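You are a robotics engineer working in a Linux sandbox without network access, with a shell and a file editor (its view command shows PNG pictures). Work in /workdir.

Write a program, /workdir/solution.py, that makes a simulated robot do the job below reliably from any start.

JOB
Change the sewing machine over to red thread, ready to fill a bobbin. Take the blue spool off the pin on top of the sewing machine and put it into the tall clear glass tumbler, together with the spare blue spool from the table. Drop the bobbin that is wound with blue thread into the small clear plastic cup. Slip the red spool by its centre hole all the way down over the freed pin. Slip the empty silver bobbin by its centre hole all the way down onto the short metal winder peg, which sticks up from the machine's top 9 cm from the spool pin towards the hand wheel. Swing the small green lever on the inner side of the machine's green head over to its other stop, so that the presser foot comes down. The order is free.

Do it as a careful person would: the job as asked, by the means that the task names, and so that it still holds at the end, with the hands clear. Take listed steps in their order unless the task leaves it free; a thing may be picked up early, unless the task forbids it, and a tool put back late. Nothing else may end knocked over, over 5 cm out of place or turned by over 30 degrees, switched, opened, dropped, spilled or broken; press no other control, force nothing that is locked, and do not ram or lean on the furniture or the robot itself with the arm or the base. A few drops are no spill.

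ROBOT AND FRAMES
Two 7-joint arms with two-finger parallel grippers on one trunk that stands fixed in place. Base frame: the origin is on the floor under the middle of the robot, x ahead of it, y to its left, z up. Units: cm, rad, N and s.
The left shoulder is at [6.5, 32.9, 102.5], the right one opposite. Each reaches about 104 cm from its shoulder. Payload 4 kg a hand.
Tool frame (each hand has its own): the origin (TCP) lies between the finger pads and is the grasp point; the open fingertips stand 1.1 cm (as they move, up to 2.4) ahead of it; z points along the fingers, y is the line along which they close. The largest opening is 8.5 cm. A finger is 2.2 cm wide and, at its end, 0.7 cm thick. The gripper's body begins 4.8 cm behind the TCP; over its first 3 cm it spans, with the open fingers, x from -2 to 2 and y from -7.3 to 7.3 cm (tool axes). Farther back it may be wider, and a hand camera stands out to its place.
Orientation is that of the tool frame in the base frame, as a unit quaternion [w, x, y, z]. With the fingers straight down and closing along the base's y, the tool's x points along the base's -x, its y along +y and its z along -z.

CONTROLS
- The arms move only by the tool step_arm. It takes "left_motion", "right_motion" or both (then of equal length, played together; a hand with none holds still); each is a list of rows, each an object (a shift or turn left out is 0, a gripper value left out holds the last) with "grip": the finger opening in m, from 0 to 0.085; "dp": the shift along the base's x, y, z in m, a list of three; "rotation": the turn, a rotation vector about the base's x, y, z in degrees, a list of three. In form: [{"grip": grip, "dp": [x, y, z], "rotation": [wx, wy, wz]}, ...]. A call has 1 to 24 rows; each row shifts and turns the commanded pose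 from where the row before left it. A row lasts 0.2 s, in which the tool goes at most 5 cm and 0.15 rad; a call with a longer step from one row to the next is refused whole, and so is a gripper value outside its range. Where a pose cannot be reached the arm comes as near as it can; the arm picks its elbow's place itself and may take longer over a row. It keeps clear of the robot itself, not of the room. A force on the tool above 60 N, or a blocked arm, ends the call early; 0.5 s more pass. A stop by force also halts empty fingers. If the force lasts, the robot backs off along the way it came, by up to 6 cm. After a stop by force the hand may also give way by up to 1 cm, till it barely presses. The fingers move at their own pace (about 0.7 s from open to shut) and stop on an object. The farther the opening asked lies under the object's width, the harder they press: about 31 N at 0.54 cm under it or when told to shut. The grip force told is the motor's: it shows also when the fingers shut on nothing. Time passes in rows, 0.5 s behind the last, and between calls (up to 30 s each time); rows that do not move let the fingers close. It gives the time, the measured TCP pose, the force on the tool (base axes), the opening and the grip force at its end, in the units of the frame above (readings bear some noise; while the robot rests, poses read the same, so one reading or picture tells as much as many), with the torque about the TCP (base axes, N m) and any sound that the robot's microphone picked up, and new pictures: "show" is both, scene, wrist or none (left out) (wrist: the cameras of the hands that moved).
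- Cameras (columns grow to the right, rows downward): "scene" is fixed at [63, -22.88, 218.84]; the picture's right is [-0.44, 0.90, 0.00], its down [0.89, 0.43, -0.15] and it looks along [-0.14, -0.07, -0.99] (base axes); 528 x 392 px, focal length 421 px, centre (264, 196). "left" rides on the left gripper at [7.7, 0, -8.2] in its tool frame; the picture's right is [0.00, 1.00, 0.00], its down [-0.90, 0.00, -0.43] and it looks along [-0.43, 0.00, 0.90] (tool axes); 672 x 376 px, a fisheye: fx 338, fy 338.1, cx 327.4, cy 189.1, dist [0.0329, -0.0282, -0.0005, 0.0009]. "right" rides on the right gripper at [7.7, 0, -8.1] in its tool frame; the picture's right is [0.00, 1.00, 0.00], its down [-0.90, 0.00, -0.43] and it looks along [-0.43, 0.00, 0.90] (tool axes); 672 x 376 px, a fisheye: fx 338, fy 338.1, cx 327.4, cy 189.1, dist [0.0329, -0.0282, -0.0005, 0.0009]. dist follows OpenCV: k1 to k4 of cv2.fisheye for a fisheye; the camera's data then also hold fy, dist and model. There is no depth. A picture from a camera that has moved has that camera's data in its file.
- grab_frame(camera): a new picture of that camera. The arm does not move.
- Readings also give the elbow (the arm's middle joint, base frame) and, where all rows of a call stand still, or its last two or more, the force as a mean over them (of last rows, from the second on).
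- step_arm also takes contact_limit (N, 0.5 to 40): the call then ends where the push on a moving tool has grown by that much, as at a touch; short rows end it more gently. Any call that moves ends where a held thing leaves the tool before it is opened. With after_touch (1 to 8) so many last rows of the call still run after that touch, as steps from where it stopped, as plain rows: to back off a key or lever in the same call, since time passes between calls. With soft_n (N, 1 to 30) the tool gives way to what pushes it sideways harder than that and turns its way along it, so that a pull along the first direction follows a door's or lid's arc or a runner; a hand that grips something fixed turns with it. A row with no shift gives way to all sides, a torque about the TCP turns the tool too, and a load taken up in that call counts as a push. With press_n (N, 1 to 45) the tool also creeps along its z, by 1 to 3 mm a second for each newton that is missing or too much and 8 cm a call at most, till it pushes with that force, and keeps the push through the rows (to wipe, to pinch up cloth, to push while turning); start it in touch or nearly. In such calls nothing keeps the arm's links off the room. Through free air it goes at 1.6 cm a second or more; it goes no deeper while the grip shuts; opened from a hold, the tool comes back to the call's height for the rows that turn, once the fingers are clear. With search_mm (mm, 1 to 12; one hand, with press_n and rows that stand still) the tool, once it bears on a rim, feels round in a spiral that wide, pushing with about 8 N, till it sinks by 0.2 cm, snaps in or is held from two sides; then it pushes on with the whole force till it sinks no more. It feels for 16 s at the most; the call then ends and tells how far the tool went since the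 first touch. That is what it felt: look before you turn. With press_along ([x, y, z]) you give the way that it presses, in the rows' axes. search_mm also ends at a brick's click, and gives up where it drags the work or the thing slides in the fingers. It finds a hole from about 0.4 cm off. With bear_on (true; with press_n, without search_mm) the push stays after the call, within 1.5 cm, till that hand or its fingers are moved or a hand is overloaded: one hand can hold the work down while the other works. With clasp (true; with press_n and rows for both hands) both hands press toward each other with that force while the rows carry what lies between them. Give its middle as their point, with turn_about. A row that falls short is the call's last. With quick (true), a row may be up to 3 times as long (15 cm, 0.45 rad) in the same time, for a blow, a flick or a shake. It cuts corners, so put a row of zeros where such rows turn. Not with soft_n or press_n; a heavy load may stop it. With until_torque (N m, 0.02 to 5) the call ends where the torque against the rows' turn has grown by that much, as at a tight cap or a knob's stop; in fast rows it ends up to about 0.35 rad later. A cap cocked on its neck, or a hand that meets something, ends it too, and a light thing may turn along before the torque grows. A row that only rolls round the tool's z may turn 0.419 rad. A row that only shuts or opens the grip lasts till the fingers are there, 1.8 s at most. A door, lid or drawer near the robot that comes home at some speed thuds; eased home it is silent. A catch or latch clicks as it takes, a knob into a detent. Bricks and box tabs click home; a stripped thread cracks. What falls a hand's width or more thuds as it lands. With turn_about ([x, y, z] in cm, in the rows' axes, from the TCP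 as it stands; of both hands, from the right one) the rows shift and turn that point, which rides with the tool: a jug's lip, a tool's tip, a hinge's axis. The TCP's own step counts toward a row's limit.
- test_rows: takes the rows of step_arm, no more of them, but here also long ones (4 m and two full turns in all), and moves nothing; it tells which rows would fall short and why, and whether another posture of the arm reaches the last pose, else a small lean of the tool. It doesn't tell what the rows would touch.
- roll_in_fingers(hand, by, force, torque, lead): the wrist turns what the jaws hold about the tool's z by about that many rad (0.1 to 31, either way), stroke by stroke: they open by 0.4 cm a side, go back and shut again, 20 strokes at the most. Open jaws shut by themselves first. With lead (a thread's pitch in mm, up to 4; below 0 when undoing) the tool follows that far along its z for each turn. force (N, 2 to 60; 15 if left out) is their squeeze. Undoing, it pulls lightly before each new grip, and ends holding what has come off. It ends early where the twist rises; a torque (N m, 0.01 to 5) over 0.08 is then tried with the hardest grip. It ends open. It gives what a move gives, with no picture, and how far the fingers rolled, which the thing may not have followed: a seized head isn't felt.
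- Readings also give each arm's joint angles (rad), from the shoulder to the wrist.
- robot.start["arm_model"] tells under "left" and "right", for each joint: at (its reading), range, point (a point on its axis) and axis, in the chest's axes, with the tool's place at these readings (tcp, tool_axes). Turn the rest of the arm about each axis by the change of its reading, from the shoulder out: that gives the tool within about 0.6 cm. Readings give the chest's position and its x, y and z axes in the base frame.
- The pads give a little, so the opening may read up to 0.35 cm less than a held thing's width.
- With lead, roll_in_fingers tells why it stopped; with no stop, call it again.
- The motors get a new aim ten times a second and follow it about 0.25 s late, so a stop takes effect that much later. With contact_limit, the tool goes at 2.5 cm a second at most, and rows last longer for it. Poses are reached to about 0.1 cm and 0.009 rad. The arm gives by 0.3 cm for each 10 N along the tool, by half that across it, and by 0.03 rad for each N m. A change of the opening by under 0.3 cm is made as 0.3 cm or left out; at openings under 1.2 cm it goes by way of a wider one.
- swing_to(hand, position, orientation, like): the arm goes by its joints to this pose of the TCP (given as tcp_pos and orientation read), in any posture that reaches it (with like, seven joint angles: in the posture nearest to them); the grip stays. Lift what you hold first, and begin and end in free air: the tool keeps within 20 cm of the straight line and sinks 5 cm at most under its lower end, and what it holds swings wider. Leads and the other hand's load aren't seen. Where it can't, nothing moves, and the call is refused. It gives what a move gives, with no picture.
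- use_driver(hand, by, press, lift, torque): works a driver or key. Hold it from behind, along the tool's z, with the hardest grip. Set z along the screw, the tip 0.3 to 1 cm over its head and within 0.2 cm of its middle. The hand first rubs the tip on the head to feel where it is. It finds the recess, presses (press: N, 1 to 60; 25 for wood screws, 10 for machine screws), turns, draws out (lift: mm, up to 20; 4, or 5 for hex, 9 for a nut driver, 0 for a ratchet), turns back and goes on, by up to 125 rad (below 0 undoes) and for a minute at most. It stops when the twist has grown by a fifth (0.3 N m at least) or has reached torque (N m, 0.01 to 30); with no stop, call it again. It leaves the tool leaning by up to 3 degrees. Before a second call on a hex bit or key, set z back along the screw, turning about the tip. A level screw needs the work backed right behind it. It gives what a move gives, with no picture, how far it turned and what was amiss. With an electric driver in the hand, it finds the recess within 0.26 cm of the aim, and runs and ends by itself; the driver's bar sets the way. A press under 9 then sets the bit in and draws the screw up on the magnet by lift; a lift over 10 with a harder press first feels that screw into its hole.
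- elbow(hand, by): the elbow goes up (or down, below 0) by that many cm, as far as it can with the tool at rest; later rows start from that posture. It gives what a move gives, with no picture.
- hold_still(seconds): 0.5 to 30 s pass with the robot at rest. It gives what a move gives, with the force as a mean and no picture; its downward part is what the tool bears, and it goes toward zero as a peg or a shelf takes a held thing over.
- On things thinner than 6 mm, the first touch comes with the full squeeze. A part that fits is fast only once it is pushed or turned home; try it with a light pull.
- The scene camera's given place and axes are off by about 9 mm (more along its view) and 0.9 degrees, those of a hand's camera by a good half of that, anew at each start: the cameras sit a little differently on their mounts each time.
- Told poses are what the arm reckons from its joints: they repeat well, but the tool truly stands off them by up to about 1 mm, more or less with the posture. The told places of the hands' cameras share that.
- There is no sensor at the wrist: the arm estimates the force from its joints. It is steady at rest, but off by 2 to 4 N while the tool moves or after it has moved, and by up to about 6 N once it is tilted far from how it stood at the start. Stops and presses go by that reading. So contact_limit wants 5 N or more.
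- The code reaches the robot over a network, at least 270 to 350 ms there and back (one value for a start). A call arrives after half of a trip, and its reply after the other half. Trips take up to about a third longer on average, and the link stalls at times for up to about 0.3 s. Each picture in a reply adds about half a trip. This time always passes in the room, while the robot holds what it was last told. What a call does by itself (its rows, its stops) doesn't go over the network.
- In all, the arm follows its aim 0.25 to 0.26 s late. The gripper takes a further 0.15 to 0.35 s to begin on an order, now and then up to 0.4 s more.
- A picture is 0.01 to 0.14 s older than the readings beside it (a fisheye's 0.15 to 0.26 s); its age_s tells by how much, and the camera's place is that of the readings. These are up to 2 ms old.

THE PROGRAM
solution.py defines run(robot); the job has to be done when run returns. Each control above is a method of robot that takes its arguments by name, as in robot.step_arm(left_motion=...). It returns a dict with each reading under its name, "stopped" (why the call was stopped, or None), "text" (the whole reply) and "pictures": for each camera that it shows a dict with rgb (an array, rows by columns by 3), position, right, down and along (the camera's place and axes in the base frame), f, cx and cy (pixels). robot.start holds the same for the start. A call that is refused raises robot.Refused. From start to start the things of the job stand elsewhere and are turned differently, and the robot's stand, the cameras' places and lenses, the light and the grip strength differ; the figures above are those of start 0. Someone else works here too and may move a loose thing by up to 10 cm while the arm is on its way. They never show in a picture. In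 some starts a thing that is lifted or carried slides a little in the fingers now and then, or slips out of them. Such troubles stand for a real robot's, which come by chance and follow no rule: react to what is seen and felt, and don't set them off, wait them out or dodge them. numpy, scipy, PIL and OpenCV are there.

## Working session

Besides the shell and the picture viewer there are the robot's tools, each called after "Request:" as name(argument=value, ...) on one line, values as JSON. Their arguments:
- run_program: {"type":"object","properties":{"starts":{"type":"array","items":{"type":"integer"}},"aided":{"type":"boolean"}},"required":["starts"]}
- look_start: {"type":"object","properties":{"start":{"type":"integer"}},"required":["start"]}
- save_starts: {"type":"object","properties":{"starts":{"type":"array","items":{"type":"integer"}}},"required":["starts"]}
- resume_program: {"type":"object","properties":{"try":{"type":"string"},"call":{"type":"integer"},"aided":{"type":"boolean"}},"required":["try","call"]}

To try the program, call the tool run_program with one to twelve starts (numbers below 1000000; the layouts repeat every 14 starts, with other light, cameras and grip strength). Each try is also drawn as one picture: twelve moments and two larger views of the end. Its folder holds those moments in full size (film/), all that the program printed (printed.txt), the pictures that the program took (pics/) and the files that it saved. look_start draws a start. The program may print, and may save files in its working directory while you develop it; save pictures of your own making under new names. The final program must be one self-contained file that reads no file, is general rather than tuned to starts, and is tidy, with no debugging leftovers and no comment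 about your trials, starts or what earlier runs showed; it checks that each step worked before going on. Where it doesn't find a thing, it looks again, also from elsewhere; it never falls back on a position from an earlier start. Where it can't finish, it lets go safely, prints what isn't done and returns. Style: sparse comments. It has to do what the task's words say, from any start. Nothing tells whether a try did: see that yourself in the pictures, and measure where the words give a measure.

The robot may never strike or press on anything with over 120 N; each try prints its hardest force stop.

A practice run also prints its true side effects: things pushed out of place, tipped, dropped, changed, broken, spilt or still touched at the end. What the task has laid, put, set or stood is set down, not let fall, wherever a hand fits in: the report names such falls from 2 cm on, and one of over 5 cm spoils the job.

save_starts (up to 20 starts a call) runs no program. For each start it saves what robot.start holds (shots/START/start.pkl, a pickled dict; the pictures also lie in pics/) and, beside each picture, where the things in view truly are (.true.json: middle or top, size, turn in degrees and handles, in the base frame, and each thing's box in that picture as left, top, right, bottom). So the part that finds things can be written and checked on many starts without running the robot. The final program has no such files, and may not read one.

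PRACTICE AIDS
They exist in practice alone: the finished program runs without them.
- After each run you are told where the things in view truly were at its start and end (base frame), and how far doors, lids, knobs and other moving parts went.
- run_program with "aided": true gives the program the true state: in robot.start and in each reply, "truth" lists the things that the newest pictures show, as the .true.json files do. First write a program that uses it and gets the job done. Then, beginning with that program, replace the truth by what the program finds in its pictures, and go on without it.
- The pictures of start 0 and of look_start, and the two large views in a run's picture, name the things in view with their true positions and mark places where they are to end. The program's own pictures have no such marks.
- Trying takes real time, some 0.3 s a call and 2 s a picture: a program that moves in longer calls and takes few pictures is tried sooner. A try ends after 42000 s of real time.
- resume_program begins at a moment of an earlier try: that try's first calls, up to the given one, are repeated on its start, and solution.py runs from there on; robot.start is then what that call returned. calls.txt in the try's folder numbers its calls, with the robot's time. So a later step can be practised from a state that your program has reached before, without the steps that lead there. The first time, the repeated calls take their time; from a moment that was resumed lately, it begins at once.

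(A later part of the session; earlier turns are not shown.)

```bash
cd /workdir/dev; head -c 29000 parts/40_job.py
```

```text
# ---------------------------------------------------------------- grasps and places

@dataclass
class Grasp:
    """The pads' point, across from their middle and back from their tip, that meets the thing's axis at a height."""
    tilt: float
    across: float
    back: float
    height: float
    cost: float = 0.0

    def load(self, kind):
        """The thing in the tool frame."""
        axis = UP @ tool_axes(0, self.tilt)
        hold = np.array([self.across, 0, finger_reach(1.9 * kind.radius) - self.back])
        return Thing(kind, hold + (kind.height / 2 - self.height) * axis, axis)


def firm_grasps(kind, tilts):
    """Grasps for the tilts in degrees, the first being the best liked."""
    if kind.height == RED_SPOOL.height:
        return [Grasp(rad(tilt), 0, 1.4, 3.7, 0.6 * k) for k, tilt in enumerate(tilts)]
    return [Grasp(rad(tilt), -0.85 * np.sin(rad(tilt)), 0.5, 0.85, 0.6 * k) for k, tilt in enumerate(tilts)]


def side_grasps(kind):
    """Grasps of a lying reel, from which it can be stood up."""
    if kind.height == RED_SPOOL.height:
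        return [Grasp(rad(tilt), 0, 0.6, 3.9, 0.1 * (tilt - 68)) for tilt in (68, 78, 88)]
    return [Grasp(rad(tilt), 0, 0.5, kind.height / 2) for tilt in (80, 90)]


def tip_grasps(across, lean):
    """Grasps at a spool's very top, which leave the fingers room in the tumbler."""
    return [Grasp(rad(tilt) + lean, across, 0.5, 4.5) for tilt in (12, 2, 21, 28, 35, 44)]


def pitch_of(load):
    """The tilt of the fingers at which the load is upright."""
    return np.arctan2(load.axis[0], -load.axis[2])


def carrying(load, foot, azimuth, lean=0.0):
    """The hand's pose that stands the load on its foot, leaning toward the azimuth."""
    r = tool_axes(azimuth, pitch_of(load) - lean)
    return foot - r @ load.foot, r


def viewing(point, distance, slant, azimuth=None):
    options = []
    for farther, steeper, toward in product((0, 5, 11), (0, 0.4 * slant, -0.3 * slant), AZIMUTHS):
        r = tool_axes(toward, rad(slant - steeper + 17))
        eye = point - (distance + farther) * tool_axes(toward, rad(slant - steeper))[:, 2]
        wish = 0 if azimuth is None else 8 * np.linalg.norm(heading(toward) - heading(azimuth))
        options.append(Option([(eye - r @ CAMERA_PLACE, r)], 0.15 * farther + 3 * abs(steeper) / slant + wish))
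    return Ways(options)


def picking(world, thing, grasp):
    """View, hover, grasp and lift; by the tray, the hand may come and go level with the table."""
    load, options, radius = grasp.load(thing.kind), [], thing.kind.radius
    if thing.upright:
        ats = [carrying(load, thing.foot, azimuth) for azimuth in rad(np.arange(0, 360, 5))]
    else:
        ats = [carrying(load, end, azimuth_of(thing.centre - end), np.pi / 2) for end in (thing.foot, thing.top)]
    hover, lift = thing.kind.height - grasp.height + 2, max(TRAVEL_Z + 1 - thing.foot[2], 4.7)
    for at in ats:
        pulls = np.arange(0, 10, 0.25)[:, None] * np.cross(at[1][:, 1], UP)
        room = world.off_tray(thing.centre + pulls) - radius + 10 * (thing.centre[2] > TRAY_EDGE)
        for k in {np.argmax(room > least) for least in (0.3, 2.5) if room.max() > least}:
            out = at[0] + pulls[k] + 0.5 * UP, at[1]
            view = out[0] - 8 * at[1][:, 2] + 1.5 * UP
            view[2] = max(view[2], TRAVEL_Z + 5)
            poses = [(view, at[1]), raised(out, hover), out, at, raised(out, lift)]
            options.append(Option(poses, 0.2 * np.linalg.norm(pulls[k])))
    return Ways(options, 2.6 * radius, (thing, 'pin', 'peg'))


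def setting_down(load, spot):
    """Upright, or as nearly so as the hand's body lets it."""
    kind = load.kind
    lean = max(pitch_of(load) - rad(72 if kind.height > 2 * kind.radius else 60), 0)
    ats = [carrying(load, spot + 1.5 * kind.radius * np.sin(lean) * UP, azimuth, lean) for azimuth in AZIMUTHS]
    options = [Option([raised(at, TRAVEL_Z + 1.5 - spot[2]), raised(at, 3), at]) for at in ats]
    return Ways(options, 2 * kind.radius + 1.0)


def threading(load, seat, top):
    """Beside the pin with its foot in view, above it, and down over it."""
    options = []
    for azimuth in AZIMUTHS:
        at = carrying(load, seat.top, azimuth)
        above = raised(at, top - seat.top[2] + 1.5)
        options.append(Option([(above[0] - 3.4 * load.kind.radius * heading(azimuth), at[1]), above, at]))
    return Ways(options, 2 * load.kind.radius + 0.5, ('pin', 'peg'))


def peeking(load, vessel, azimuth, lean=0.0):
    return carrying(load, np.r_[vessel.centre[:2], TRAVEL_Z + 2] - 4.5 * heading(azimuth), azimuth, lean)


def dropping(load, cup):
    """Only the thin ends of the pads dip into the cup: the rest of the opened fingers would jam in it."""
    options = []
    for azimuth in AZIMUTHS:
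        p, r = at = carrying(load, cup.top, azimuth)
        thick = p + r @ [-0.75, 0, finger_reach(2.5) - 0.6]
        at = raised(at, cup.top[2] + 0.35 - thick[2])
        options.append(Option([peeking(load, cup, azimuth), raised(at, 4), at]))
    return Ways(options, 2.5, (cup,))


def deepest_foot(load, offset, lean):
    """How low the spool's foot gets at this offset in the tumbler before the opened fingers meet the glass."""
    p, r = carrying(load, np.array([offset, 0, 0]), 0, lean)
    edges = p + finger_edges(3.3) @ r.T
    for foot in TUMBLER_FLOOR + np.arange(0.5, 4.5, 0.1):
        heights = edges[:, 2] + foot
        room = np.interp(heights, *TUMBLER_INSIDE) + 0.03 - np.hypot(edges[:, 0], edges[:, 1])
        if np.all((room > 0) | (heights > TUMBLER_INSIDE[0][1] + 0.1)):
            break
    return foot


def stowing(load, tumbler, taken):
    """Two spools only just fit: the first leans into the near half, the second goes opposite to it."""
    if taken is None:
        slots = [(-1.65, FIRST_LEAN, AZIMUTHS, 0 * AZIMUTHS)]
    else:
        turns = rad(np.arange(-40, 41, 8))
        slots = [(offset, 0, azimuth_of(-offset * taken) + turns, 12 * turns ** 2) for offset in (1.58, -1.58)]
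    options = []
    for offset, lean, azimuths, costs in slots:
        foot = deepest_foot(load, offset, lean)
        fall = foot - TUMBLER_FLOOR
        for azimuth, cost in zip(azimuths, costs):
            at = carrying(load, np.r_[tumbler.centre[:2], foot] + offset * heading(azimuth), azimuth, lean)
            poses = [peeking(load, tumbler, azimuth, lean), raised(at, tumbler.top[2] + 1.5 - foot), at]
            options.append(Option(poses, cost + 2 * fall + 6 * max(fall - 1.8, 0)))
    return Ways(options, 3.3, (tumbler,))


def lever_pushing(world):
    """The shut fingertips come down on the lever and follow its arc."""
    options = []
    for tilt, azimuth in product(rad([55, 70]), rad(np.arange(-120, -29, 15))):
        r = tool_axes(world.yaw + azimuth, tilt)
        arc = []
        for angle in np.linspace(LEVER_UP, LEVER_DOWN, 6):
            touch = LEVER_PIVOT + turn([angle, 0, 0]) @ [0, 4.1, LEVER_RADIUS]
            arc.append((world.to_base(touch) - r @ [-1.1, 0, finger_reach(0) - 0.1], r))
        above = raised(arc[0], 1.5)
        options.append(Option([(above[0] - 9 * r[:, 2], r), above, *arc], 2 * abs(azimuth + rad(80))))
    return Ways(options, 0.1, ('lever',))


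# ---------------------------------------------------------------- the job

class Job:
    def __init__(self, robot):
        self.link, self.world = Link(robot), World()
        self.eyes = Eyes(self.link, self.world)
        self.arms = [Arm(self.link, self.world, index) for index in (0, 1)]
        self.arms[0].other, self.arms[1].other = self.arms[::-1]
        self.arm = self.held = self.taken = self.pin = self.peg = None
        self.used, self.spare, self.red = Thing(BLUE_SPOOL), Thing(BLUE_SPOOL), Thing(RED_SPOOL)
        self.wound, self.empty = Thing(BLUE_BOBBIN), Thing(EMPTY_BOBBIN)
        self.tumbler, self.cup = Thing(TUMBLER), Thing(CUP)
        self.stowed = 0

    def work(self):
        """Does the steps, trying again those that fail; returns the ones left."""
        steps = {'spare blue spool into the tumbler': lambda: self.stow(self.spare),
                 'blue spool from the pin into the tumbler': lambda: self.stow(self.used),
                 'red spool onto the pin': self.mount_spool,
                 'empty bobbin onto the winder peg': self.mount_bobbin,
                 'blue bobbin into the cup': self.drop_bobbin,
                 'presser foot down': self.lower_foot}
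        if any(self.attempt(self.survey) for _ in range(3)):
            for _, name, _ in product(range(3), list(steps), range(2)):
                if name in steps and not self.held and self.attempt(steps[name]):
                    del steps[name]
        self.attempt(lambda: self.use(None))
        return list(steps)

    def attempt(self, step):
        try:
            step()
            return True
        except Trouble as trouble:
            print('Trouble:', trouble)
        for _ in range(5):
            with suppress(Trouble):
                self.recover()
                break
        return False

    def recover(self):
        """Gets the hand free and empty."""
        arm = self.arm
        if self.held and arm.opening < 0.6:
            self.lose(self.release())
        if arm:
            arm.back_off()
            if not self.held:
                arm.grip(7)
        if self.held:
            for spot in self.free_spots(arm):
                if np.isfinite(arm.effort(setting_down(arm.load, spot))):
                    self.set_down(spot)
                    return

    def use(self, arm):
        if self.arm and self.arm is not arm:
            self.arm.park()
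        self.arm = arm

    def preference(self, arm):
        return 0 if arm is self.arm else 2 if arm in self.eyes.calibrated else 3

    def best_arm(self, ways):
        efforts = {arm: arm.effort(ways) + self.preference(arm) for arm in self.arms}
        if np.isinf(min(efforts.values())):
            raise NoWay('neither arm gets there')
        return min(efforts, key=efforts.get)

    # -------- looking

    def view(self, *where):
        self.arm.reach(viewing(*where))
        return self.eyes.look(self.arm)

    def circle(self, point):
        """Looks at a point from several sides, which tells how the hand's camera sits."""
        self.view(point, 26, 20)
        azimuth = azimuth_of(self.arm.aim[1][:, 0])
        for distance, slant, aside in ((19, 20, -35), (19, 20, 35), (24, 40, 0)):
            self.view(point, distance, slant, azimuth + rad(aside))
        self.eyes.calibrated.add(self.arm)

    def survey(self):
        world, eyes = self.world, self.eyes
        self.use(None)
        scene = Picture(self.link.frame('scene'))
        score, origin, yaw = max((find_machine(scene, cast) for cast in (-0.07, 0, 0.07)), key=lambda fit: fit[0])
        if score < 0.2:
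            raise Trouble('the sewing machine is not in view')
        world.origin, world.yaw, world.doubt = origin, yaw, 3.0
        point = world.to_base([-3, 1, 112])
        self.use(self.best_arm(viewing(point, 32, 20)))
        for azimuth in (None, *(world.yaw - rad([90, 30, 150]))):
            self.arm.reach(viewing(point, 32, 20, azimuth))
            found = find_pin_and_winder(eyes.take(self.arm), world)
            if found:
                break
        else:
            raise Trouble('the spool pin and the winder are not in view')
        spool, self.peg = found
        world.place(self.used, spool)
        world.align(self.used.centre, self.peg.centre)
        world.doubt = 1.0
        eyes.fixed = [self.used, self.peg]
        eyes.loose = [self.tumbler, self.cup, self.spare, self.red, self.wound, self.empty]
        eyes.look(self.arm)
        self.circle(world.to_base([-3, 1, 112]))
        world.align(self.used.centre, self.peg.centre)
        world.doubt = 0.0
        self.pin = standing_on(FELT, world.to_base(PIN_FOOT) - FELT.height * UP)
        with suppress(Trouble):
            self.search(*eyes.loose)

    def search(self, *things):
        """Looks for those of the things whose place is not known, and tells whether all are known then."""
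        world = self.world

        def missing():
            return [thing for thing in things if thing not in world.things]
        places = [[x, 27, TABLE_Z + 2] for x in (18, 0, 36)]
        for thing in missing():
            if thing.centre is not None:
                x, y, z = world.to_machine(thing.centre)
                tops = [box[5] for box in MACHINE_BOXES.values() if box_gap(np.r_[x, y, box[5]], [box]) < 2]
                ground = max((top for top in tops if top < z), default=TABLE_Z)
                places = [[x, y, ground + 2], *places, *OUT_OF_THE_WAY]
        for azimuth, place in product((None, *(world.yaw - rad([90, 20]))), places):
            with suppress(NoWay):
                if missing():
                    self.view(world.to_base(place), 32, 38, azimuth)
                for found in self.eyes.unnamed[:2]:
                    if any(thing.kind.radius == found.kind.radius for thing in missing()):
                        self.view(found.centre, 26, 52)
        return not missing()

    def locate(self, thing):
        if not self.search(thing):
            raise Trouble(f'the {thing.kind.name} is not to be found')

    def approach(self, make_ways, target=None, peek=None):
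        """Goes to the second pose of the best option, checking by eye at both poses that it still suits."""
        arm, eyes = self.arm, self.eyes
        for _ in range(5):
            ways = make_ways()
            planned = option = arm.reach(ways)
            if not arm.load:
                arm.grip(ways.opening)
            for k in (0, 1):
                if k:
                    arm.move(option.poses[1], shift=2)
                picture = eyes.look(arm)
                if peek and not k:
                    peek(picture)
                ways = make_ways()
                option = min(ways.options, key=planned.change_to, default=None)
                unseen = target in eyes.loose and target not in eyes.seen and is_gone(picture, target)
                if unseen or not option or planned.change_to(option) > 1 or not arm.is_clear(ways, option):
                    break
            else:
                return option
            arm.move(planned.poses[0])
            if unseen:
                self.world.forget(target)
                self.locate(target)
        raise Trouble('the way keeps changing')

    # -------- taking and leaving

    def choose(self, thing, grasps, placing):
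        """The arms and grasps that can place the thing, and the best of them that can also pick it."""
        able, best, least = [], None, np.inf
        for grasp, arm in product(grasps, self.arms):
            cost = grasp.cost + self.preference(arm)
            cost += arm.effort(placing(grasp.load(thing.kind))) if cost + 3 < least else np.inf
            if np.isfinite(cost):
                able.append((cost, arm, grasp))
                cost += arm.effort(picking(self.world, thing, grasp)) if cost + 1 < least else np.inf
                if cost < least:
                    best, least = (arm, grasp), cost
        return [choice for _, *choice in sorted(able, key=lambda entry: entry[0])], best

    def fetch(self, thing, grasps, placing):
        """Picks the thing in a way that suits its place, if need be from a better spot on the table."""
        self.locate(thing)
        if not thing.upright:
            self.shift_aside(thing, side_grasps(thing.kind), self.free_spots(self.arm))
        able, best = self.choose(thing, grasps, placing)
        if able and not best:
            arm, grasp = able[0]
            spots = (spot for spot in self.free_spots(arm)
                     if np.isfinite(arm.effort(picking(self.world, standing_on(thing.kind, spot), grasp))))
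            self.shift_aside(thing, firm_grasps(thing.kind, (45, 25, 35, 15, 5, 58, 51, 66)), spots)
            _, best = self.choose(thing, grasps, placing)
        if not best:
            raise NoWay(f'no grasp suits the {thing.kind.name}')
        self.pick(thing, *best)

    def shift_aside(self, thing, grasps, spots):
        for spot in spots:
            _, best = self.choose(thing, grasps, partial(setting_down, spot=spot))
            if best:
                self.pick(thing, *best)
                self.set_down(spot)
                return
        raise NoWay(f'no grasp suits the {thing.kind.name}')

    def free_spots(self, arm):
        """Roomy spots on the table, those handiest for the arm first."""
        world = self.world
        local = level_grid(np.arange(-12, 39, 2.0), np.arange(18, 34, 2.0), TABLE_Z).reshape(-1, 3)
        spots, room = world.to_base(local), box_gap(local + 7 * UP, list(MACHINE_BOXES.values())) - 2
        for thing in world.things:
            if thing.centre[2] < TRAVEL_Z:
                room = np.minimum(room, np.linalg.norm((spots - thing.centre)[:, :2], axis=1) - thing.kind.radius)
        cost = 0.15 * np.abs(np.linalg.norm((spots - arm.chain.shoulder)[:, :2], axis=1) - 52) - np.minimum(room, 9)
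        chosen = []
        for k in np.argsort(cost):
            if room[k] > 4 and all(np.linalg.norm(spots[k] - spot) > 5 for spot in chosen):
                chosen.append(spots[k])
        return chosen[:8]

    def pick(self, thing, arm, grasp):
        self.use(arm)
        if arm not in self.eyes.calibrated:
            self.circle(np.r_[thing.centre[:2], max(thing.centre[2], TRAVEL_Z + 2)])
        _, hover, out, at, lifted = self.approach(lambda: picking(self.world, thing, grasp), thing).poses
        if not arm.feel(hover, out, at) or np.linalg.norm(arm.pose[0] - at[0]) < 0.45:
            arm.grip(0)
        if not 0.8 < arm.opening / 2 / thing.kind.radius < 1.1:
            arm.grip(2 * thing.kind.radius + 1.2)
            if thing in self.eyes.loose:
                self.world.forget(thing)
            raise Trouble(f'the fingers missed the {thing.kind.name}')
        self.held, arm.load = thing, grasp.load(thing.kind)
        self.world.forget(thing)
        self.eyes.ignore(thing)
        self.eyes.fit_load(self.eyes.take(arm), arm)
        arm.move(out, lifted, shift=1.5)

    def release(self):
        thing, arm = self.held, self.arm
        there = arm.load.carried_by(*arm.pose)
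        thing.centre, thing.axis, thing.track = there.centre, there.axis, []
        self.held = arm.load = None
        return thing

    def let_go(self, opening):
        self.arm.ease()
        self.arm.grip(max(opening, self.arm.opening + 0.35))
        return self.release()

    def lose(self, thing):
        self.world.forget(thing)
        self.eyes.ignore(thing)
        self.eyes.loose.append(thing)

    def set_down(self, spot):
        arm, kind = self.arm, self.held.kind
        clear, _, at = self.approach(lambda: setting_down(arm.load, spot)).poses
        arm.move(raised(at, 0.8), shift=1)
        arm.creep(at[0] - UP, 0.15, 0.25)
        thing = self.let_go(2 * kind.radius + 1.0)
        self.world.place(thing, standing_on(kind, np.r_[thing.centre[:2], TABLE_Z]))
        self.eyes.loose.append(thing)
        arm.move(clear, shift=2)

    # -------- the steps

    def stow(self, spool):
        self.locate(self.tumbler)
        if self.search(spool):
            self.lower_spool(spool)
        if not self.is_stowed(self.eyes.look(self.arm)) and not self.verify(self.tumbler, 10, self.is_stowed):
            self.lose(spool)
            raise Trouble('the spool is not in the tumbler')
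        self.eyes.ignore(spool)
        self.stowed += 1

    def lower_spool(self, spool):
        tumbler = self.tumbler
        grasps = tip_grasps(-0.65, FIRST_LEAN) if self.taken is None else tip_grasps(0.65, 0)
        self.fetch(spool, grasps, lambda load: stowing(load, tumbler, self.taken))
        arm = self.arm
        option = self.approach(lambda: stowing(arm.load, tumbler, self.taken), tumbler, self.count_spools)
        peek, above, at = option.poses
        place = tumbler.centre
        inside = raised(above, TUMBLER_FLOOR + 5.7 - arm.load.carried_by(*above).foot[2])
        if arm.feel(above, inside):
            raise Trouble('the spool met the tumbler')
        self.check_unmoved(tumbler, place)
        if self.taken is None or self.pass_neighbour(inside[0]):
            arm.creep(at[0], 0.3, 0.5)
        self.let_go(3.3)
        arm.move(above, peek, shift=1.5)

    def is_stowed(self, picture):
        """Whether one more spool stands in the tumbler, or else shows its thread there."""
        count = self.count_spools(picture)
        return count > self.stowed if count else share_of(picture, floor_of(self.tumbler, 2), 2, 0.15) > 0.1

    def count_spools(self, picture):
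        """Counts the spools that stand in the tumbler, and notes where a single one stands."""
        spools = self.eyes.inside(picture, self.tumbler, BLUE_SPOOL, TUMBLER_FLOOR)
        if len(spools) == 1:
            self.taken = (spools[0].centre - self.tumbler.centre) * [1, 1, 0]
        return len(spools)

    def pass_neighbour(self, start):
        """Lowers the held spool past the top of the one in the tumbler, out where the glass is wider."""
        arm = self.arm
        foot = (arm.load.carried_by(start, arm.aim[1]).foot - self.tumbler.centre) * [1, 1, 0]
        wide = 3.25 - np.linalg.norm(foot - self.taken)
        for more in (0, 0.15, 0.3):
            out = start + np.clip(wide + more, more, 0.3 + more / 2) * unit(foot)
            arm.press(np.r_[arm.aim[0][:2], start[2]], out)
            if not arm.creep(out - 1.4 * UP, 0.2, 0.3):
                return not arm.creep(start - 2.4 * UP, 0.4, 0.5)
        return False

    def check_unmoved(self, vessel, place):
        picture = self.eyes.look(self.arm)
        if np.linalg.norm(vessel.centre - place) > 1.2 or is_gone(picture, vessel):
            raise Trouble(f'the {vessel.kind.name} has been moved')

    def verify(self, thing, slant, test):
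        """Tests pictures of the thing from up to three sides."""
        facing = azimuth_of(self.arm.aim[1][:, 0])
        return any(test(self.view(thing.centre, 25, slant, facing + rad(aside))) for aside in (0, 70, -70))

    def drop_bobbin(self):
        cup, bobbin = self.cup, self.wound
        self.locate(cup)
        if self.search(bobbin):
            self.fetch(bobbin, firm_grasps(BLUE_BOBBIN, (25, 10, 35, 45, 50, 54, 58)), partial(dropping, cup=cup))
            arm = self.arm
            peek, above, at = self.approach(lambda: dropping(arm.load, cup), cup).poses
            place = cup.centre
            if arm.feel(above, at):
                raise Trouble('the hand met the cup')
            self.check_unmoved(cup, place)
            self.let_go(2.5)
            arm.move(above, peek, shift=1.5)
        if not self.verify(cup, 22, partial(holds_bobbin, cup=cup)):
            self.lose(bobbin)
            raise Trouble('the bobbin is not in the cup')
        self.eyes.ignore(bobbin)

    def mount_spool(self):
        if np.linalg.norm((self.used.centre - self.pin.centre)[:2]) < 1.5:
            raise Trouble('the pin is not free')
        self.thread(self.red, self.pin, PIN_TOP, clearance=0.09)

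    def mount_bobbin(self):
        self.thread(self.empty, self.peg, PEG_TOP, clearance=0.04)

    def thread(self, reel, seat, top, clearance):
        """Slips a reel over a pin, and pushes harder while it is not all the way down."""
        eyes = self.eyes
        self.fetch(reel, firm_grasps(reel.kind, (45, 30, 15, 56)), partial(threading, seat=seat, top=top))
        arm = self.arm
        eyes.ignore(seat)
        eyes.fixed.append(seat)
        beside, above, at = self.approach(lambda: threading(arm.load, seat, top)).poses
        arm.move(above)
        self.find_hole(at[0] + (top - seat.top[2]) * UP, clearance)
        for give in (0.5, 0.7, 0.7, 0.7):
            arm.creep(np.r_[arm.aim[0][:2], at[0][2] - 4], give, 0.4)
            eyes.fit_load(eyes.take(arm), arm, proof=0.03)
            if arm.load.carried_by(*arm.pose).foot[2] < seat.top[2] + 0.15:
                break
        if arm.load.carried_by(*arm.pose).foot[2] > top - 0.8:
            raise Trouble(f'the {reel.kind.name} does not go over the {seat.kind.name}')
        self.let_go(2 * reel.kind.radius + 0.5)
        eyes.ignore(seat)
        self.world.place(reel, standing_on(reel.kind, np.r_[reel.foot[:2], seat.top[2]]))
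        arm.move(raised(above, 0.5), raised(beside, 0.5), shift=2)
        if not self.verify(reel, 45, partial(self.is_seated, reel=reel, seat=seat)):
            if reel not in eyes.fixed:
                self.lose(reel)
            raise Trouble(f'the {reel.kind.name} is not down on the {seat.kind.name}')
        eyes.ignore(reel)

    def is_seated(self, picture, reel, seat):
        found, fit = settle(picture, reel, [*sliding(0.08), [0, 0, 1.2, 0, 0, 0]])
        if fit < reel.least_fit:
            return False
        if found.foot[2] < seat.top[2] + 0.4:
            return True
        self.world.place(reel, found)
        self.eyes.fixed.append(reel)
        return False

    def find_hole(self, entry, clearance):
        """Taps the reel on the pin's tip, each time where its hole most likely is, till it sinks."""
        arm = self.arm
        grid = level_grid(*[np.arange(-0.6, 0.61, 0.02)] * 2, 0)
        away = np.linalg.norm(grid, axis=-1)
        prior = np.exp(-0.5 * (away[..., None] / [0.06, 0.14, 0.3]) ** 2) @ [1, 0.06, 0.004]
        spot = np.array([clearance + 0.13, 0, 0])
        arm.press(entry + spot + 0.7 * UP, shift=0.5)
        firm = arm.reading('wrist_force')[2] + 6
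        if not arm.creep(entry + spot - 0.9 * UP, 0.25, 0.15):
            return
        low, high = arm.aim[0][2], arm.pose[0][2] + 0.5
        taps, bias = [arm.pose[0] - entry], np.zeros(3)
        for _ in range(40):
            sunk = [tap[2] < np.percentile(taps, 80, axis=0)[2] - 0.07 for tap in taps]
            if sunk[-1]:
                return
            belief = prior.copy()
            for tap, went_in in zip(taps, sunk):
                near = np.exp(-(np.linalg.norm((grid - tap)[..., :2], axis=-1) / clearance) ** 4)
                belief *= near + 0.02 if went_in else 1 - 0.9 * near
            bias += 0.4 * (taps[-1] - spot) * [1, 1, 0]
            spot = grid.reshape(-1, 3)[ndimage.gaussian_filter(belief, 35 * clearance).argmax()]
            if arm.reading('wrist_force')[2] < firm:
                low = max(low - 0.06, high - 1.15)
            here, there = arm.aim[0][:2], (entry + spot - bias)[:2]
            arm.press(*np.repeat([np.r_[here, high], np.r_[there, high], np.r_[there, low]], 2, 0), shift=0.3)
            taps.append(arm.pose[0] - entry)
        raise Trouble('the hole was not found')

    def lower_foot(self):
        ways = lever_pushing(self.world)
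        self.use(self.best_arm(ways))
        arm = self.arm
        if arm not in self.eyes.calibrated:
            self.circle(self.pin.centre + 3 * UP)
        clear, above, *arc = arm.reach(ways).poses
        arm.grip(0)
        arm.move(above)
        if not arm.feel(*arc, limit=35):
            arm.creep(arc[-1][0] - 2.5 * UP, 0.3, 0.2)
        arm.ease()
        arm.move(raised(arm.aim, 0.6), (arm.aim[0] + 0.6 * UP - 4 * clear[1][:, 2], clear[1]), clear, shift=2)
        arm.grip(4)
        if not lever_is_down(self.eyes.take(arm), self.world):
            raise Trouble('the lever is not down')


def run(robot):
    for step in Job(robot).work():
        print('Not done:', step)
```

```bash
cd /workdir/dev; cat parts/30_arm.py; cat parts/90_dev.py; cat lib.py
```

```text
# ---------------------------------------------------------------- moving the arms

@dataclass(eq=False)
class Option:
    """One way to do a step: the hand's poses, of which the first lies in free air."""
    poses: list
    cost: float = 0.0

    def change_to(self, other):
        (p0, r0), (p1, r1) = self.poses[2], other.poses[2]
        return np.hypot(np.linalg.norm(p1 - p0), 4 * np.linalg.norm(turn_between(r0, r1)))


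@dataclass
class Ways:
    """The options for a step, the fingers' opening in it, and what they may come close to."""
    options: list
    opening: float = None
    skip: tuple = ()


@dataclass
class Plan:
    option: Option
    posture: np.ndarray
    cost: float
    route: list = None


def raised(pose, by):
    return pose[0] + by * UP, pose[1]


def paths(options):
    """Positions and axes at short intervals along each option."""
    p, r = (np.array([[pose[k] for pose in option.poses] for option in options]) for k in (0, 1))
    legs = [glide(p[:, k], r[:, k], p[:, k + 1], r[:, k + 1], 3.0) for k in range(p.shape[1] - 1)]
    return [np.concatenate(part, 1) for part in zip((p[:, :1], r[:, :1]), *legs)]


class Link:
    """The robot, with its latest readings."""

    def __init__(self, robot):
        self.robot, self.last = robot, robot.start

    def call(self, control, **arguments):
        try:
            self.last = getattr(self.robot, control)(**arguments)
        except self.robot.Refused as refusal:
            raise NoWay(str(refusal)) from refusal
        return self.last

    def frame(self, camera):
        return self.robot.grab_frame(camera=camera)['pictures'][camera]


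class Arm:
    """Plans and makes one arm's moves, while the other arm rests in the posture it began in."""

    def __init__(self, link, world, index):
        self.link, self.world, self.index, self.side = link, world, index, ('left', 'right')[index]
        start = link.robot.start
        self.chain = Chain(start['arm_model'][self.side], np.array(start['chest position']))
        self.aim = self.rest_pose = self.pose
        self.rest = self.q
        self.other = self.load = None
        self.random = np.random.default_rng(0)

    def reading(self, name):
        return np.array(self.link.last[f'{self.side}_{name}'])

    @property
    def pose(self):
        w, x, y, z = self.reading('orientation')
        return self.reading('tcp_pos'), Rotation.from_quat([x, y, z, w]).as_matrix()

    @property
    def q(self):
        return self.reading('joint angles')

    @property
    def opening(self):
        return float(self.reading('opening'))

    def hand_gap(self, p, r, spheres, skip=()):
        centres = p[..., None, :] + spheres[:, :3] @ np.swapaxes(r, -1, -2)
        return (self.world.gap(centres, skip) - spheres[:, 3]).min(-1)

    def travel_gap(self, p, r):
        """Clearance of hand and load from all that is known, and from whatever may stand on the table."""
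        spheres = hand_spheres(self.opening)
        if self.load:
            kind = self.load.kind
            ends = [self.load.centre + s * max(kind.height / 2 - 1, 0) * self.load.axis for s in (-1, 1)]
            spheres = np.vstack([spheres, [(*end, kind.radius + 0.3) for end in ends]])
        lowest = (p[..., 2:] + r[..., 2, :] @ spheres[:, :3].T - spheres[:, 3]).min(-1)
        return np.minimum(self.hand_gap(p, r, spheres), lowest - TRAVEL_Z)

    def body_gap(self, q):
        """Clearance of the links from the room, and of links and hand from the robot itself."""
        p, r, points, _ = self.chain.forward(q)
        links, radii = Chain.link_spheres(points)
        gap = (self.world.gap(links) - radii).min(1)
        hand = p[:, None] + np.array([[0, 0, -4], [0, 0, -13], [0, 0, -22], [8, 0, -10]]) @ np.swapaxes(r, 1, 2)
        body, radii = np.concatenate([links, hand], 1), np.r_[radii, 7.5, 6, 6, 7]
        gap = np.minimum(gap, (box_gap(body, ROBOT_BOXES) - radii).min(1))
        shoulder = self.chain.shoulder
        for end in (shoulder - 30 * UP, points[:, 3:4]):
            gap = np.minimum(gap, (segment_gap(body[:, -4:], shoulder, end) - radii[-4:] - 7).min(1))
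        tcp, _, far, _ = self.other.chain.forward(self.other.rest[None])
        line = [far[0, 1] - 30 * UP, far[0, 1], far[0, 3], far[0, 5], tcp[0]]
        for a, b, radius in zip(line, line[1:], (7, 8, 8, 12)):
            gap = np.minimum(gap, (segment_gap(body, a, b) - radii - radius).min(1))
        return gap

    def rehearse(self, q, p, r):
        """Follows each row of poses from its posture: the cost (inf where it fails), the last postures."""
        q, worst = q.copy(), np.zeros(len(q))
        for k in range(p.shape[1]):
            live = np.isfinite(worst)
            if not live.any():
                break
            moved, miss = self.chain.follow(q[live], p[live, k], r[live, k], 3)
            slack, gap = self.chain.slack(moved), self.body_gap(moved)
            jump = np.abs(moved - q[live]).max(1)
            cost = 6 * np.maximum(0.35 - slack, 0) + 0.3 * np.maximum(5 - gap, 0) + 4 * np.maximum(jump - 0.25, 0)
            cost[(miss > 0.01) | (slack < 0) | (gap < 0) | (jump > 0.6)] = np.inf
            worst[live], q[live] = np.maximum(worst[live], cost), moved
        return worst, q

    def travel_cost(self, q):
        way = np.abs(q - self.q)
        return 0.5 * way.max(-1) + 0.2 * way.sum(-1)

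    def option_costs(self, ways, p, r):
        """What each option costs for the hand alone; inf where it would hit something."""
        spheres = hand_spheres(ways.opening or self.opening)
        gap = self.hand_gap(p, r, spheres, ways.skip).min(1)
        crowding = np.maximum(2 - self.hand_gap(p, r, spheres[PAD_SPHERES:], ways.skip).min(1), 0)
        cost = [option.cost for option in ways.options] + 0.8 * crowding - 25 * np.minimum(gap, 0)
        return np.where(gap > -0.2, cost, np.inf)

    def is_clear(self, ways, option):
        spheres = hand_spheres(ways.opening or self.opening)
        return self.hand_gap(*paths([option]), spheres, ways.skip).min() > -0.4

    def plans(self, ways):
        """The workable options with their postures, cheapest first."""
        if not ways.options:
            return []
        p, r = paths(ways.options)
        cost = self.option_costs(ways, p, r)
        free = np.flatnonzero(np.isfinite(cost))
        q, owner = self.chain.postures(p[free, 0], r[free, 0])
        owner = free[owner]
        total = cost[owner] + self.travel_cost(q)
        best = np.argsort(total)[:600]
        q, owner = q[best], owner[best]
        total = total[best] + self.rehearse(q, p[owner], r[owner])[0] + 0.5
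        return [Plan(ways.options[owner[k]], q[k], total[k]) for k in np.argsort(total) if np.isfinite(total[k])]

    def effort(self, ways):
        return min((plan.cost for plan in self.plans(ways)), default=np.inf)

    def routes_to(self, p1, r1):
        """Straight moves from here to a pose: direct, or over a raised level."""
        p0, r0 = self.aim
        yield [(p1, r1)]
        front = self.world.axes[:, 1]
        for level in (100, 108, 116, 124):
            a, b = (np.r_[p[:2], max(p[2], level)] for p in (p0, p1))
            if level > min(p0[2], p1[2]):
                yield [(a, r0), (b, r1), (p1, r1)]
                ahead = [p + front * max(24 - self.world.to_machine(p)[1], 0) for p in (a, b)]
                yield [(a, r0), (ahead[0], r0), (ahead[1], r1), (b, r1), (p1, r1)]

    def keeps_clear(self, p, r, goal, margin):
        """Whether the hand keeps the margin, which shrinks toward both ends of its way."""
        here = min(self.travel_gap(*self.aim), 0) + np.linalg.norm(p - self.aim[0], axis=1) / 4
        there = np.linalg.norm(p - goal, axis=1) / 4
        return bool(np.all(self.travel_gap(p, r) > np.minimum(np.minimum(here, there), margin) - 0.2))

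    def straight_plan(self, ways, option):
        """A plan that gets to the option by straight moves, if there is one."""
        p, r = paths([option])
        for route in self.routes_to(*option.poses[0]):
            stops = [self.aim] + route
            way = [np.concatenate(part) for part in zip(*(glide(*a, *b) for a, b in zip(stops, stops[1:])))]
            if self.keeps_clear(*way, p[0, 0], 1.7):
                strain, end = self.rehearse(self.q[None], way[0][None], way[1][None])
                cost = strain / 3 + self.rehearse(end, p, r)[0] + self.travel_cost(end)
                cost += self.option_costs(replace(ways, options=[option]), p, r)
                if np.isfinite(cost[0]):
                    return Plan(option, end[0], cost[0], route)
        return None

    def swing_is_clear(self, q0, q1, goal):
        shares = np.linspace(0, 1, int(np.abs(q1 - q0).max() / 0.05) + 2)[1:, None]
        q = q0 + shares * (q1 - q0)
        return np.all(self.body_gap(q) > -0.3) and self.keeps_clear(*self.chain.forward(q)[:2], goal, 3.0)

    def joint_route(self, posture):
        """Postures that lead clear of everything to the given one, by as few detours as will do."""
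        goal = self.chain.forward(posture[None])[0][0]
        if self.swing_is_clear(self.q, posture, goal):
            return [posture]
        ends = []
        for q in (self.q, posture):
            p, r = self.chain.forward(q[None])[:2]
            back = unit(np.r_[self.chain.shoulder[:2] - p[0, :2], 0])
            high, miss = self.chain.follow(q[None], p + 10 * UP + 6 * back, r, 8)
            good = miss[0] < 0.01 and self.chain.slack(high)[0] > 0 and self.swing_is_clear(q, high[0], goal)
            ends.append(high[0] if good else q)
        if self.swing_is_clear(*ends, goal):
            return ends + [posture]
        vias = ends[0] + self.random.uniform(0.2, 0.8, (600, 1)) * (ends[1] - ends[0])
        vias += self.random.normal(size=(600, 7)) * self.random.uniform(0.1, 0.8, (600, 1))
        good = (self.body_gap(vias) > 1) & (self.travel_gap(*self.chain.forward(vias)[:2]) > 4)
        vias = vias[good & (self.chain.slack(vias) > 0) & (np.abs(vias[:, 5]) > 0.2)]
        length = sum(np.linalg.norm((vias - q) * [2, 2, 2, 2, 1, 1, 1], axis=1) for q in ends)
        for via in vias[np.argsort(length)][:120]:
            if self.swing_is_clear(ends[0], via, goal) and self.swing_is_clear(via, ends[1], goal):
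                return [ends[0], via, ends[1], posture]
        return None

    def swing(self, posture, pose=None):
        """A wide swing is made in parts, none of which may end with the wrist straight."""
        if pose is None and np.abs(posture - self.q).max() < 0.01:
            return
        way = np.linspace(self.q, posture, 21)
        p, r = self.chain.forward(way)[:2]
        stray = np.linalg.norm(p - np.linspace(p[0], p[-1], 21), axis=1).max()
        if stray > 12 or p[:, 2].min() < min(p[0, 2], p[-1, 2]) - 3:
            self.swing(max(way[[10, 8, 12, 6, 14]], key=lambda q: min(abs(q[5]), 0.25)))
            self.swing(posture, pose)
            return
        p, r = pose or (p[-1], r[-1])
        x, y, z, w = Rotation.from_matrix(r).as_quat().tolist()
        self.link.call('swing_to', hand=self.side, position=p.tolist(), orientation=[w, x, y, z], like=posture.tolist())
        self.aim = (p, r)
        self.check_arrival()

    def swing_round(self, posture, pose):
        route = self.joint_route(posture)
        if route is None:
            raise NoWay('no clear way leads there')
        for q in route[:-1]:
            self.swing(q)
        self.swing(posture, pose)

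    def reach(self, ways):
        """Brings the hand to the first pose of the best option, and returns that option."""
        plans = self.plans(ways)
        straight = [self.straight_plan(ways, option) for option in list(dict.fromkeys(p.option for p in plans))[:4]]
        setting_out = self.aim
        for plan in sorted(plans[:8] + [plan for plan in straight if plan], key=lambda plan: plan.cost):
            if plan.route and self.aim is setting_out:
                self.move(*plan.route)
                return plan.option
            with suppress(NoWay):
                self.swing_round(plan.posture, plan.option.poses[0])
                return plan.option
        raise NoWay('no clear way leads there')

    def back_off(self):
        """Leaves tight quarters, straight up or else backward."""
        p, r = self.aim
        for way in (UP, -r[:, 2]):
            path = p + np.arange(0, 25, 0.5)[:, None] * way
            free, gaps = self.travel_gap(path, r) > 1, self.hand_gap(path, r, hand_spheres(self.opening))
            end = np.argmax(free)
            if free[end] and gaps[:end + 1].min() > min(gaps[0], 0) - 0.3:
                self.move((path[end], r), shift=1.5)
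                return

    def park(self):
        self.back_off()
        try:
            self.swing_round(self.rest, self.rest_pose)
        except NoWay:
            self.reach(Ways([Option([(self.rest_pose[0], tool_axes(azimuth, 0))]) for azimuth in AZIMUTHS]))
            self.rest, self.rest_pose = self.q, self.aim

    def check_arrival(self):
        stopped = self.link.last['stopped']
        p, r = self.pose
        if stopped or np.linalg.norm(p - self.aim[0]) > 0.8 or np.linalg.norm(turn_between(r, self.aim[1])) > 0.06:
            self.aim = (p, r)
            raise Trouble(f'the {self.side} hand did not arrive: {stopped}')

    def rows(self, poses, shift):
        """Rows in the steps that the robot resolves, so that the aim stays its commanded pose."""
        rows = []
        for pose in poses:
            for p, r in zip(*glide(*self.aim, *pose, shift)):
                step = np.round(p - self.aim[0], 2)
                spin = np.round(np.degrees(turn_between(self.aim[1], r)), 2)
                self.aim = (self.aim[0] + step, turn(rad(spin)) @ self.aim[1])
                rows.append({'dp': (step / 100).tolist(), 'rotation': spin.tolist()})
        return rows

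    def play(self, rows, **limits):
        """Tells whether the rows were stopped; a load that is gone is a trouble."""
        stopped = any(self.link.call('step_arm', **{f'{self.side}_motion': rows[k:k + 24]}, **limits)['stopped']
                      for k in range(0, len(rows), 24))
        if stopped:
            self.aim = self.pose
        if self.load and self.opening < 1.4 * self.load.kind.radius:
            raise Trouble(f'the {self.load.kind.name} left the fingers')
        return stopped

    def move(self, *poses, shift=4.0):
        self.play(self.rows(poses, shift))
        self.check_arrival()

    def feel(self, *poses, limit=8.0):
        """A slow move that ends at a touch; tells whether there was one."""
        return self.play(self.rows(poses, 0.5), contact_limit=limit)

    def press(self, *places, shift=0.25):
        """Aims at places that the hand may be kept from, and returns where it rests."""
        if self.play(self.rows([(place, self.aim[1]) for place in places], shift) + [{}]):
            raise Trouble(f'the {self.side} hand was stopped: {self.link.last["stopped"]}')
        return self.pose[0]

    def creep(self, goal, give, step):
        """Goes down step by step till the hand lags behind by give more than before; tells whether it did."""
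        lag = self.pose[0][2] - self.aim[0][2]
        places = glide(*self.aim, goal, self.aim[1], step)[0]
        return any(self.press(place)[2] - place[2] > lag + give for place in places)

    def ease(self):
        """Stops pressing down."""
        self.press(np.r_[self.aim[0][:2], self.pose[0][2]], shift=0.5)

    def grip(self, opening):
        self.link.call('step_arm', **{f'{self.side}_motion': [{'grip': float(opening) / 100}]})


# ---------------------------------------------------------------- DEV LOGGING
import pickle, time, traceback, sys as _sys
np.set_printoptions(precision=2, suppress=True, linewidth=200)
LOG, JOB = [], []
_trace_file, _print = open('trace.txt', 'w', buffering=1), print
def print(*a):
    _print(*a, file=_trace_file)
    if str(a[0]).startswith(('Not done', 'CRASH')): _print(*a)
NAMES = {4.0: 'tumbler', 3.0: 'dosing cup', 1.55: 'thread spool', 1.05: 'bobbin', 1.75: 'spool pin', 0.85: 'bobbin winder'}


def _true(T, thing):
    c = [t for t in T or [] if t['name'] == NAMES[thing.kind.radius]]
    return min(c, key=lambda t: np.linalg.norm(np.array(t.get('centre', t.get('top'))) - thing.centre), default=None)


def _frame(self, camera):
    r = self.robot.grab_frame(camera=camera)
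    job = JOB[0]
    names = [f.name for f in traceback.extract_stack()[:-1] if f.name not in ('take', 'look', '_look', 'wrapped', '<lambda>', '<genexpr>', 'attempt', 'work')]
    pic = dict(r['pictures'][camera]); pic['png'] = cv2.imencode('.png', pic.pop('rgb'))[1]
    arm = job.arm
    state = lambda t: (t.kind.name, None if t.centre is None else t.centre.copy(), t.axis.copy())
    LOG.append(dict(tag='.'.join(names[-3:]), side=camera, pic=pic, truth=r.get('truth'), t=self.last['t'], pose=arm and arm.pose, opening=arm and arm.opening,
                    load=arm and arm.load and state(arm.load), mounts=job.eyes.mounts.copy(), origin=job.world.origin, yaw=job.world.yaw,
                    things=[state(t) for t in job.world.things + job.eyes.fixed]))
    return r['pictures'][camera]
Link.frame = _frame


def _report(arm, things):
    T = LOG[-1]['truth']; out = []
    for t in things:
        u = _true(T, t)
        out.append(t.kind.name.replace(' ', '_') + ('' if not u else str((t.centre - np.array(u.get('centre', u.get('top'))))[:2])))
    return ' '.join(out)


_old_look = Eyes.look
def _look(self, arm):
    t0 = time.process_time(); before = {t: t.centre.copy() for t in self.world.things}
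    picture = _old_look(self, arm)
    print(f"  [{len(LOG) - 1}] t{LOG[-1]['t']:.0f} {LOG[-1]['tag']} {arm.side[0]} cpu{time.process_time() - t0:.1f}:", _report(arm, self.seen), f'yaw {np.degrees(self.world.yaw) % 45:.1f}')
    for t, c in before.items():
        if np.linalg.norm(t.centre - c) > 1 and arm in self.calibrated: print('   MOVED', t.kind.name, t.centre - c)
    return picture
Eyes.look = _look

_old_fit = Eyes.fit_load
def _fit(self, picture, arm, **k):
    before = arm.load
    _old_fit(self, picture, arm, **k)
    held = arm.load.carried_by(*arm.pose); u = _true(LOG[-1]['truth'], held)
    pitch = lambda l: np.degrees(np.arctan2(l.axis[0], -l.axis[2]))
    s = f'    load[{len(LOG) - 1}] {arm.load.centre} pitch {pitch(arm.load):.1f} change {arm.load.centre - before.centre} {pitch(arm.load) - pitch(before):.1f} op {arm.opening}'
    if u: s += f" err {held.centre - u['centre']} tilt {u['tilt']} believed {np.degrees(np.arccos(held.axis[2])):.0f}"
    print(s)
Eyes.fit_load = _fit


def _trace(cls, name, show=None):
    old = getattr(cls, name)
    def wrapped(self, *a, **k):
        t0 = time.process_time()
        if cls is Job and not show: print(f'{name}', *[x.kind.name if isinstance(x, Thing) else x.side if isinstance(x, Arm) else f'tilt{np.degrees(x.tilt):.0f}' if isinstance(x, Grasp) else JOB[0].world.to_machine(x) if isinstance(x, np.ndarray) and x.shape == (3,) else '' for x in a], 't', self.link.last['t'])
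        r = old(self, *a, **k)
        if show: print('   ', name, show(self, a, r), f'cpu{time.process_time() - t0:.1f}')
        return r
    setattr(cls, name, wrapped)
for _n in 'survey stow drop_bobbin mount_spool mount_bobbin lower_foot pick set_down recover shift_aside find_hole lose'.split(): _trace(Job, _n)
_trace(Job, 'choose', lambda s, a, r: ([(x.side[0], round(np.degrees(g.tilt))) for x, g in r[0]], r[1] and (r[1][0].side, round(np.degrees(r[1][1].tilt)))))
_trace(Job, 'count_spools', lambda s, a, r: (r, s.taken))
_trace(Job, 'pass_neighbour', lambda s, a, r: r)
_trace(Job, 'verify', lambda s, a, r: r)
_trace(Job, 'is_seated', lambda s, a, r: r)
_trace(Job, 'let_go', lambda s, a, r: (r.foot, s.arm.opening))
_trace(Arm, 'park', lambda s, a, r: s.side)
_trace(Arm, 'reach', lambda s, a, r: f"{s.side} az {(np.degrees(azimuth_of(s.aim[1][:, 0]) - s.world.yaw) + 180) % 360 - 180:.0f} q {s.q}")
_trace(Arm, 'creep', lambda s, a, r: f"{r} left {s.pose[0] - a[0]} lag {s.pose[0] - s.aim[0]} F {s.reading('wrist_force')}")
_trace(Arm, 'feel', lambda s, a, r: f"{r} left {s.pose[0] - a[-1][0]}")
_old_press = Arm.press
def _press(self, *a, **k):
    r = _old_press(self, *a, **k)
    f = _sys._getframe(1)
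    if f.f_back.f_code.co_name == 'creep' and f.f_back.f_back.f_back.f_code.co_name == 'thread': print('      push', (self.load.carried_by(*self.pose).foot[2]).round(2), r - self.aim[0], self.reading('wrist_force'))
    if f.f_code.co_name == 'find_hole': print('      tap', r - f.f_locals['entry'], self.reading('wrist_force'))
    return r
Arm.press = _press
_old_call = Link.call
def _call(self, control, **k):
    try: r = _old_call(self, control, **k)
    except NoWay as e: print('   REFUSED', e); raise
    if r['stopped']: print('   STOPPED', r['stopped'], 't', r['t'])
    for line in r['text'].split('\n'):
        if 'sound' in line or 'heard' in line: print('   SOUND', line, 't', r['t'])
    return r
Link.call = _call


def run(robot):
    JOB.append(Job(robot))
    try:
        for step in JOB[0].work(): print('Not done:', step)
    except Exception:
        print('CRASH', traceback.format_exc()[-500:])
    print('mounts', JOB[0].eyes.mounts / MOUNT_SPREAD, 'end t', JOB[0].link.last['t'])
    pickle.dump(dict(log=LOG[:130]), open('log.pkl', 'wb'))
import numpy as np, pickle, glob, sys, cv2, time
np.set_printoptions(precision=2, suppress=True, linewidth=170)
def build(*names):
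    import types
    m=types.ModuleType('sol'); sys.modules['sol']=m
    exec(compile(''.join(open(f'/workdir/dev/parts/{n}.py').read() for n in names),'sol','exec'),m.__dict__); return m
def sheet(ims,cols,f='/workdir/dev/z.png'):
    H=max(i.shape[0] for i in ims);W=max(i.shape[1] for i in ims)
    ims=[cv2.copyMakeBorder(np.ascontiguousarray(i),0,H-i.shape[0]+2,0,W-i.shape[1]+2,0) for i in ims]
    while len(ims)%cols: ims.append(np.zeros_like(ims[0]))
    cv2.imwrite(f,np.vstack([np.hstack(ims[k:k+cols]) for k in range(0,len(ims),cols)]))
def bgr(logs,gain=1): return np.ascontiguousarray(np.clip(logs*gain,0,255).astype(np.uint8)[...,::-1])
def text(im,s,y=14): cv2.putText(im,s,(3,y),0,0.42,(0,255,255),1); return im

def runlog(f):
    d=pickle.load(open(f,'rb'))
    if isinstance(d,list): d=dict(log=d,origin=np.array([27,-87,0.]),yaw=0.)
    for e in d['log']:
        if 'png' in e['pic']: e['pic']['rgb']=cv2.imdecode(e['pic']['png'],1)
    return d

ALL=('00_head','10_pic','20_kin','25_see','27_eyes','30_arm','40_job')
class FakeArm:
    def __init__(s,side): s.side=side; s.index=int(side=='right'); s.load=None
    def set(s,e,S=None):
        s.pose=e['pose']; s.opening=e['opening']; s.pic=e['pic']
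        if S and e.get('load'): s.load=thing(S,e['load'])
        else: s.load=None
        return s
    def frame(s,c): return s.pic
def thing(S,st):
    k=[v for v in vars(S).values() if isinstance(v,S.Kind) and v.name==st[0]][0]
    return S.Thing(k,st[1],st[2])
def picture(S,e):
    a=FakeArm(e['side']).set(e,S); W=S.World(); W.origin,W.yaw=e['origin'],e['yaw']; W.things=[thing(S,t) for t in e['things'] if t[0] not in('winder peg','spool pin')]
    a.world=W
    return S.Picture(e['pic'],e['mounts'][a.index],a),W,a
```

```bash
cd /workdir/dev; cat g1.py; echo ------; cat g2.py; echo ------; cat f4.py; echo ------; cat ed.py; echo -----; cat rep.sh; ls ../runs | tail -15
```

```text
from lib import *
import json,os
from multiprocessing import Pool
cv2.setNumThreads(1)
S=build(*ALL)
def scenes():
    out={}
    for n in sorted(map(int,os.listdir('../shots'))):
        st=pickle.load(open(f'../shots/{n}/start.pkl','rb')); T=json.load(open(f'../shots/{n}/pics/000_scene.true.json'))['things']
        pin=[t for t in T if t['name']=='spool pin']
        out[n]=(st['pictures']['scene'],pin and (np.array(pin[0]['top'])*[1,1,0],np.radians(pin[0]['yaw']+180)))
    lay={n%14:t for n,(p,t) in out.items() if t}
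    return {n:(p,lay[n%14]) for n,(p,t) in out.items()}
D=scenes()
def one(n):
    pic,(o,y)=D[n]; P=S.Picture(pic)
    s,oo,yy=max((S.find_machine(P,c) for c in (-0.07,0,0.07)),key=lambda f:f[0])
    return n,s,np.linalg.norm(oo-o),(np.degrees(yy-y)+180)%360-180
if __name__=='__main__':
    R=np.array(Pool(2).map(one,list(D)))
    print('pos pct',np.percentile(R[:,2],[50,90,97,100]),'yaw',np.percentile(abs(R[:,3]),[50,90,97,100]),'score',np.percentile(R[:,1],[0,3,50]))
    bad=R[np.argsort(-(R[:,2]+abs(R[:,3])/2))][:12]; print(bad)
    sheet([text(bgr(D[int(n)][0]['rgb']),f'{n:.0f}') for n in bad[:,0]],4)
------
from g1 import *
def two(n):
    pic,(o,y)=D[n]; P=S.Picture(pic); rng=np.random.default_rng(n)
    a=rng.choice([-1,1])*np.radians(rng.uniform(12,26)); c=o+S.turn(y*S.UP)@[25,8,0]
    o0=c+S.turn(a*S.UP)@(o-c)+np.r_[rng.normal(size=2)*2,0]
    t=time.process_time(); oo,yy=S.fit_machine(P,o0,y+a)
    return n,time.process_time()-t,np.linalg.norm(oo-o),(np.degrees(yy-y)+180)%360-180,*((oo-o)@S.turn(y*S.UP))[:2]
if __name__=='__main__':
    R=np.array(Pool(2).map(two,list(D)))
    print('pos pct',np.percentile(R[:,2],[50,90,97,100]),'yaw',np.percentile(abs(R[:,3]),[50,90,97,100]),'mean',R.mean(0))
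    print(R[np.argsort(-(R[:,2]+abs(R[:,3])/2))][:8])
------
from lib import *
S=build(*ALL)
L=runlog('../runs/036_start1003/log.pkl')['log']
e=L[0]; P=S.Picture(e['pic'])
for c in (-0.07,0,0.07): print(S.find_machine(P,c))
ims=[bgr(P.rgb)]
for f,ks in (('036_start1006',(41,42,43,50,51)),('036_start1007',None)):
    L=runlog(f'../runs/{f}/log.pkl')['log']
    for k,e in enumerate(L):
        if (ks and k in ks) or (not ks and 'check_unm' in e['tag']):
            P,W,a=picture(S,e); name='cup' if 'drop' in e['tag'] else 'tumbler'
            v=[t for t in W.things if t.kind.name==name][0]
            th,fit=S.settle(P,v,S.sliding(0.25)); th2,fit2=S.settle(P,v,S.sliding(0.36)); sh=P.shows(S.outline(v,P.position)[0])
            print(f,k,name,round(fit,2),round(fit2,2),th.centre-v.centre,th2.centre-v.centre,sh.mean())
            im=bgr(P.rgb)
            for p in P.project(S.outline(th,P.position)[0][sh]): cv2.circle(im,tuple((p+.5).astype(int)),1,(0,255,0),-1)
            ims.append(text(im,f'{f} {k} {fit:.2f}'))
sheet(ims,3)
------
def sub(f,a,b):
    f='/workdir/dev/parts/'+f+'.py'
    s=open(f).read(); assert s.count(a)==1,(f,a,s.count(a)); open(f,'w').write(s.replace(a,b))
def between(f,a,b,new):
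    f='/workdir/dev/parts/'+f+'.py'
    s=open(f).read(); assert s.count(a)==1,(f,a,s.count(a)); i=s.index(a); j=s.index(b,i) if b else len(s); open(f,'w').write(s[:i]+new+s[j:])
-----
#!/bin/bash
# rep.sh RUN : short report
for d in $(ls -d /workdir/runs/$1_start* | sort -V); do echo "== $(basename $d) $(grep -o 'end t.*' $d/trace.txt) taps $(grep -c ' tap ' $d/trace.txt)"; grep -n "EMULATED\|TUCKED\|Trouble\|Not done\|MOVED\|STOPPED\|CRASH\|REFUSED\|SOUND\|^lose\|^shift_aside\|Error" $d/trace.txt | cut -c1-200 | head -${2:-14}; done
032_start66
033_start64
034_start55
034_start60
034_start63
034_start66
035_start1000
036_start1001
036_start1002
036_start1003
036_start1004
036_start1005
036_start1006
036_start1007
036_start1008
```

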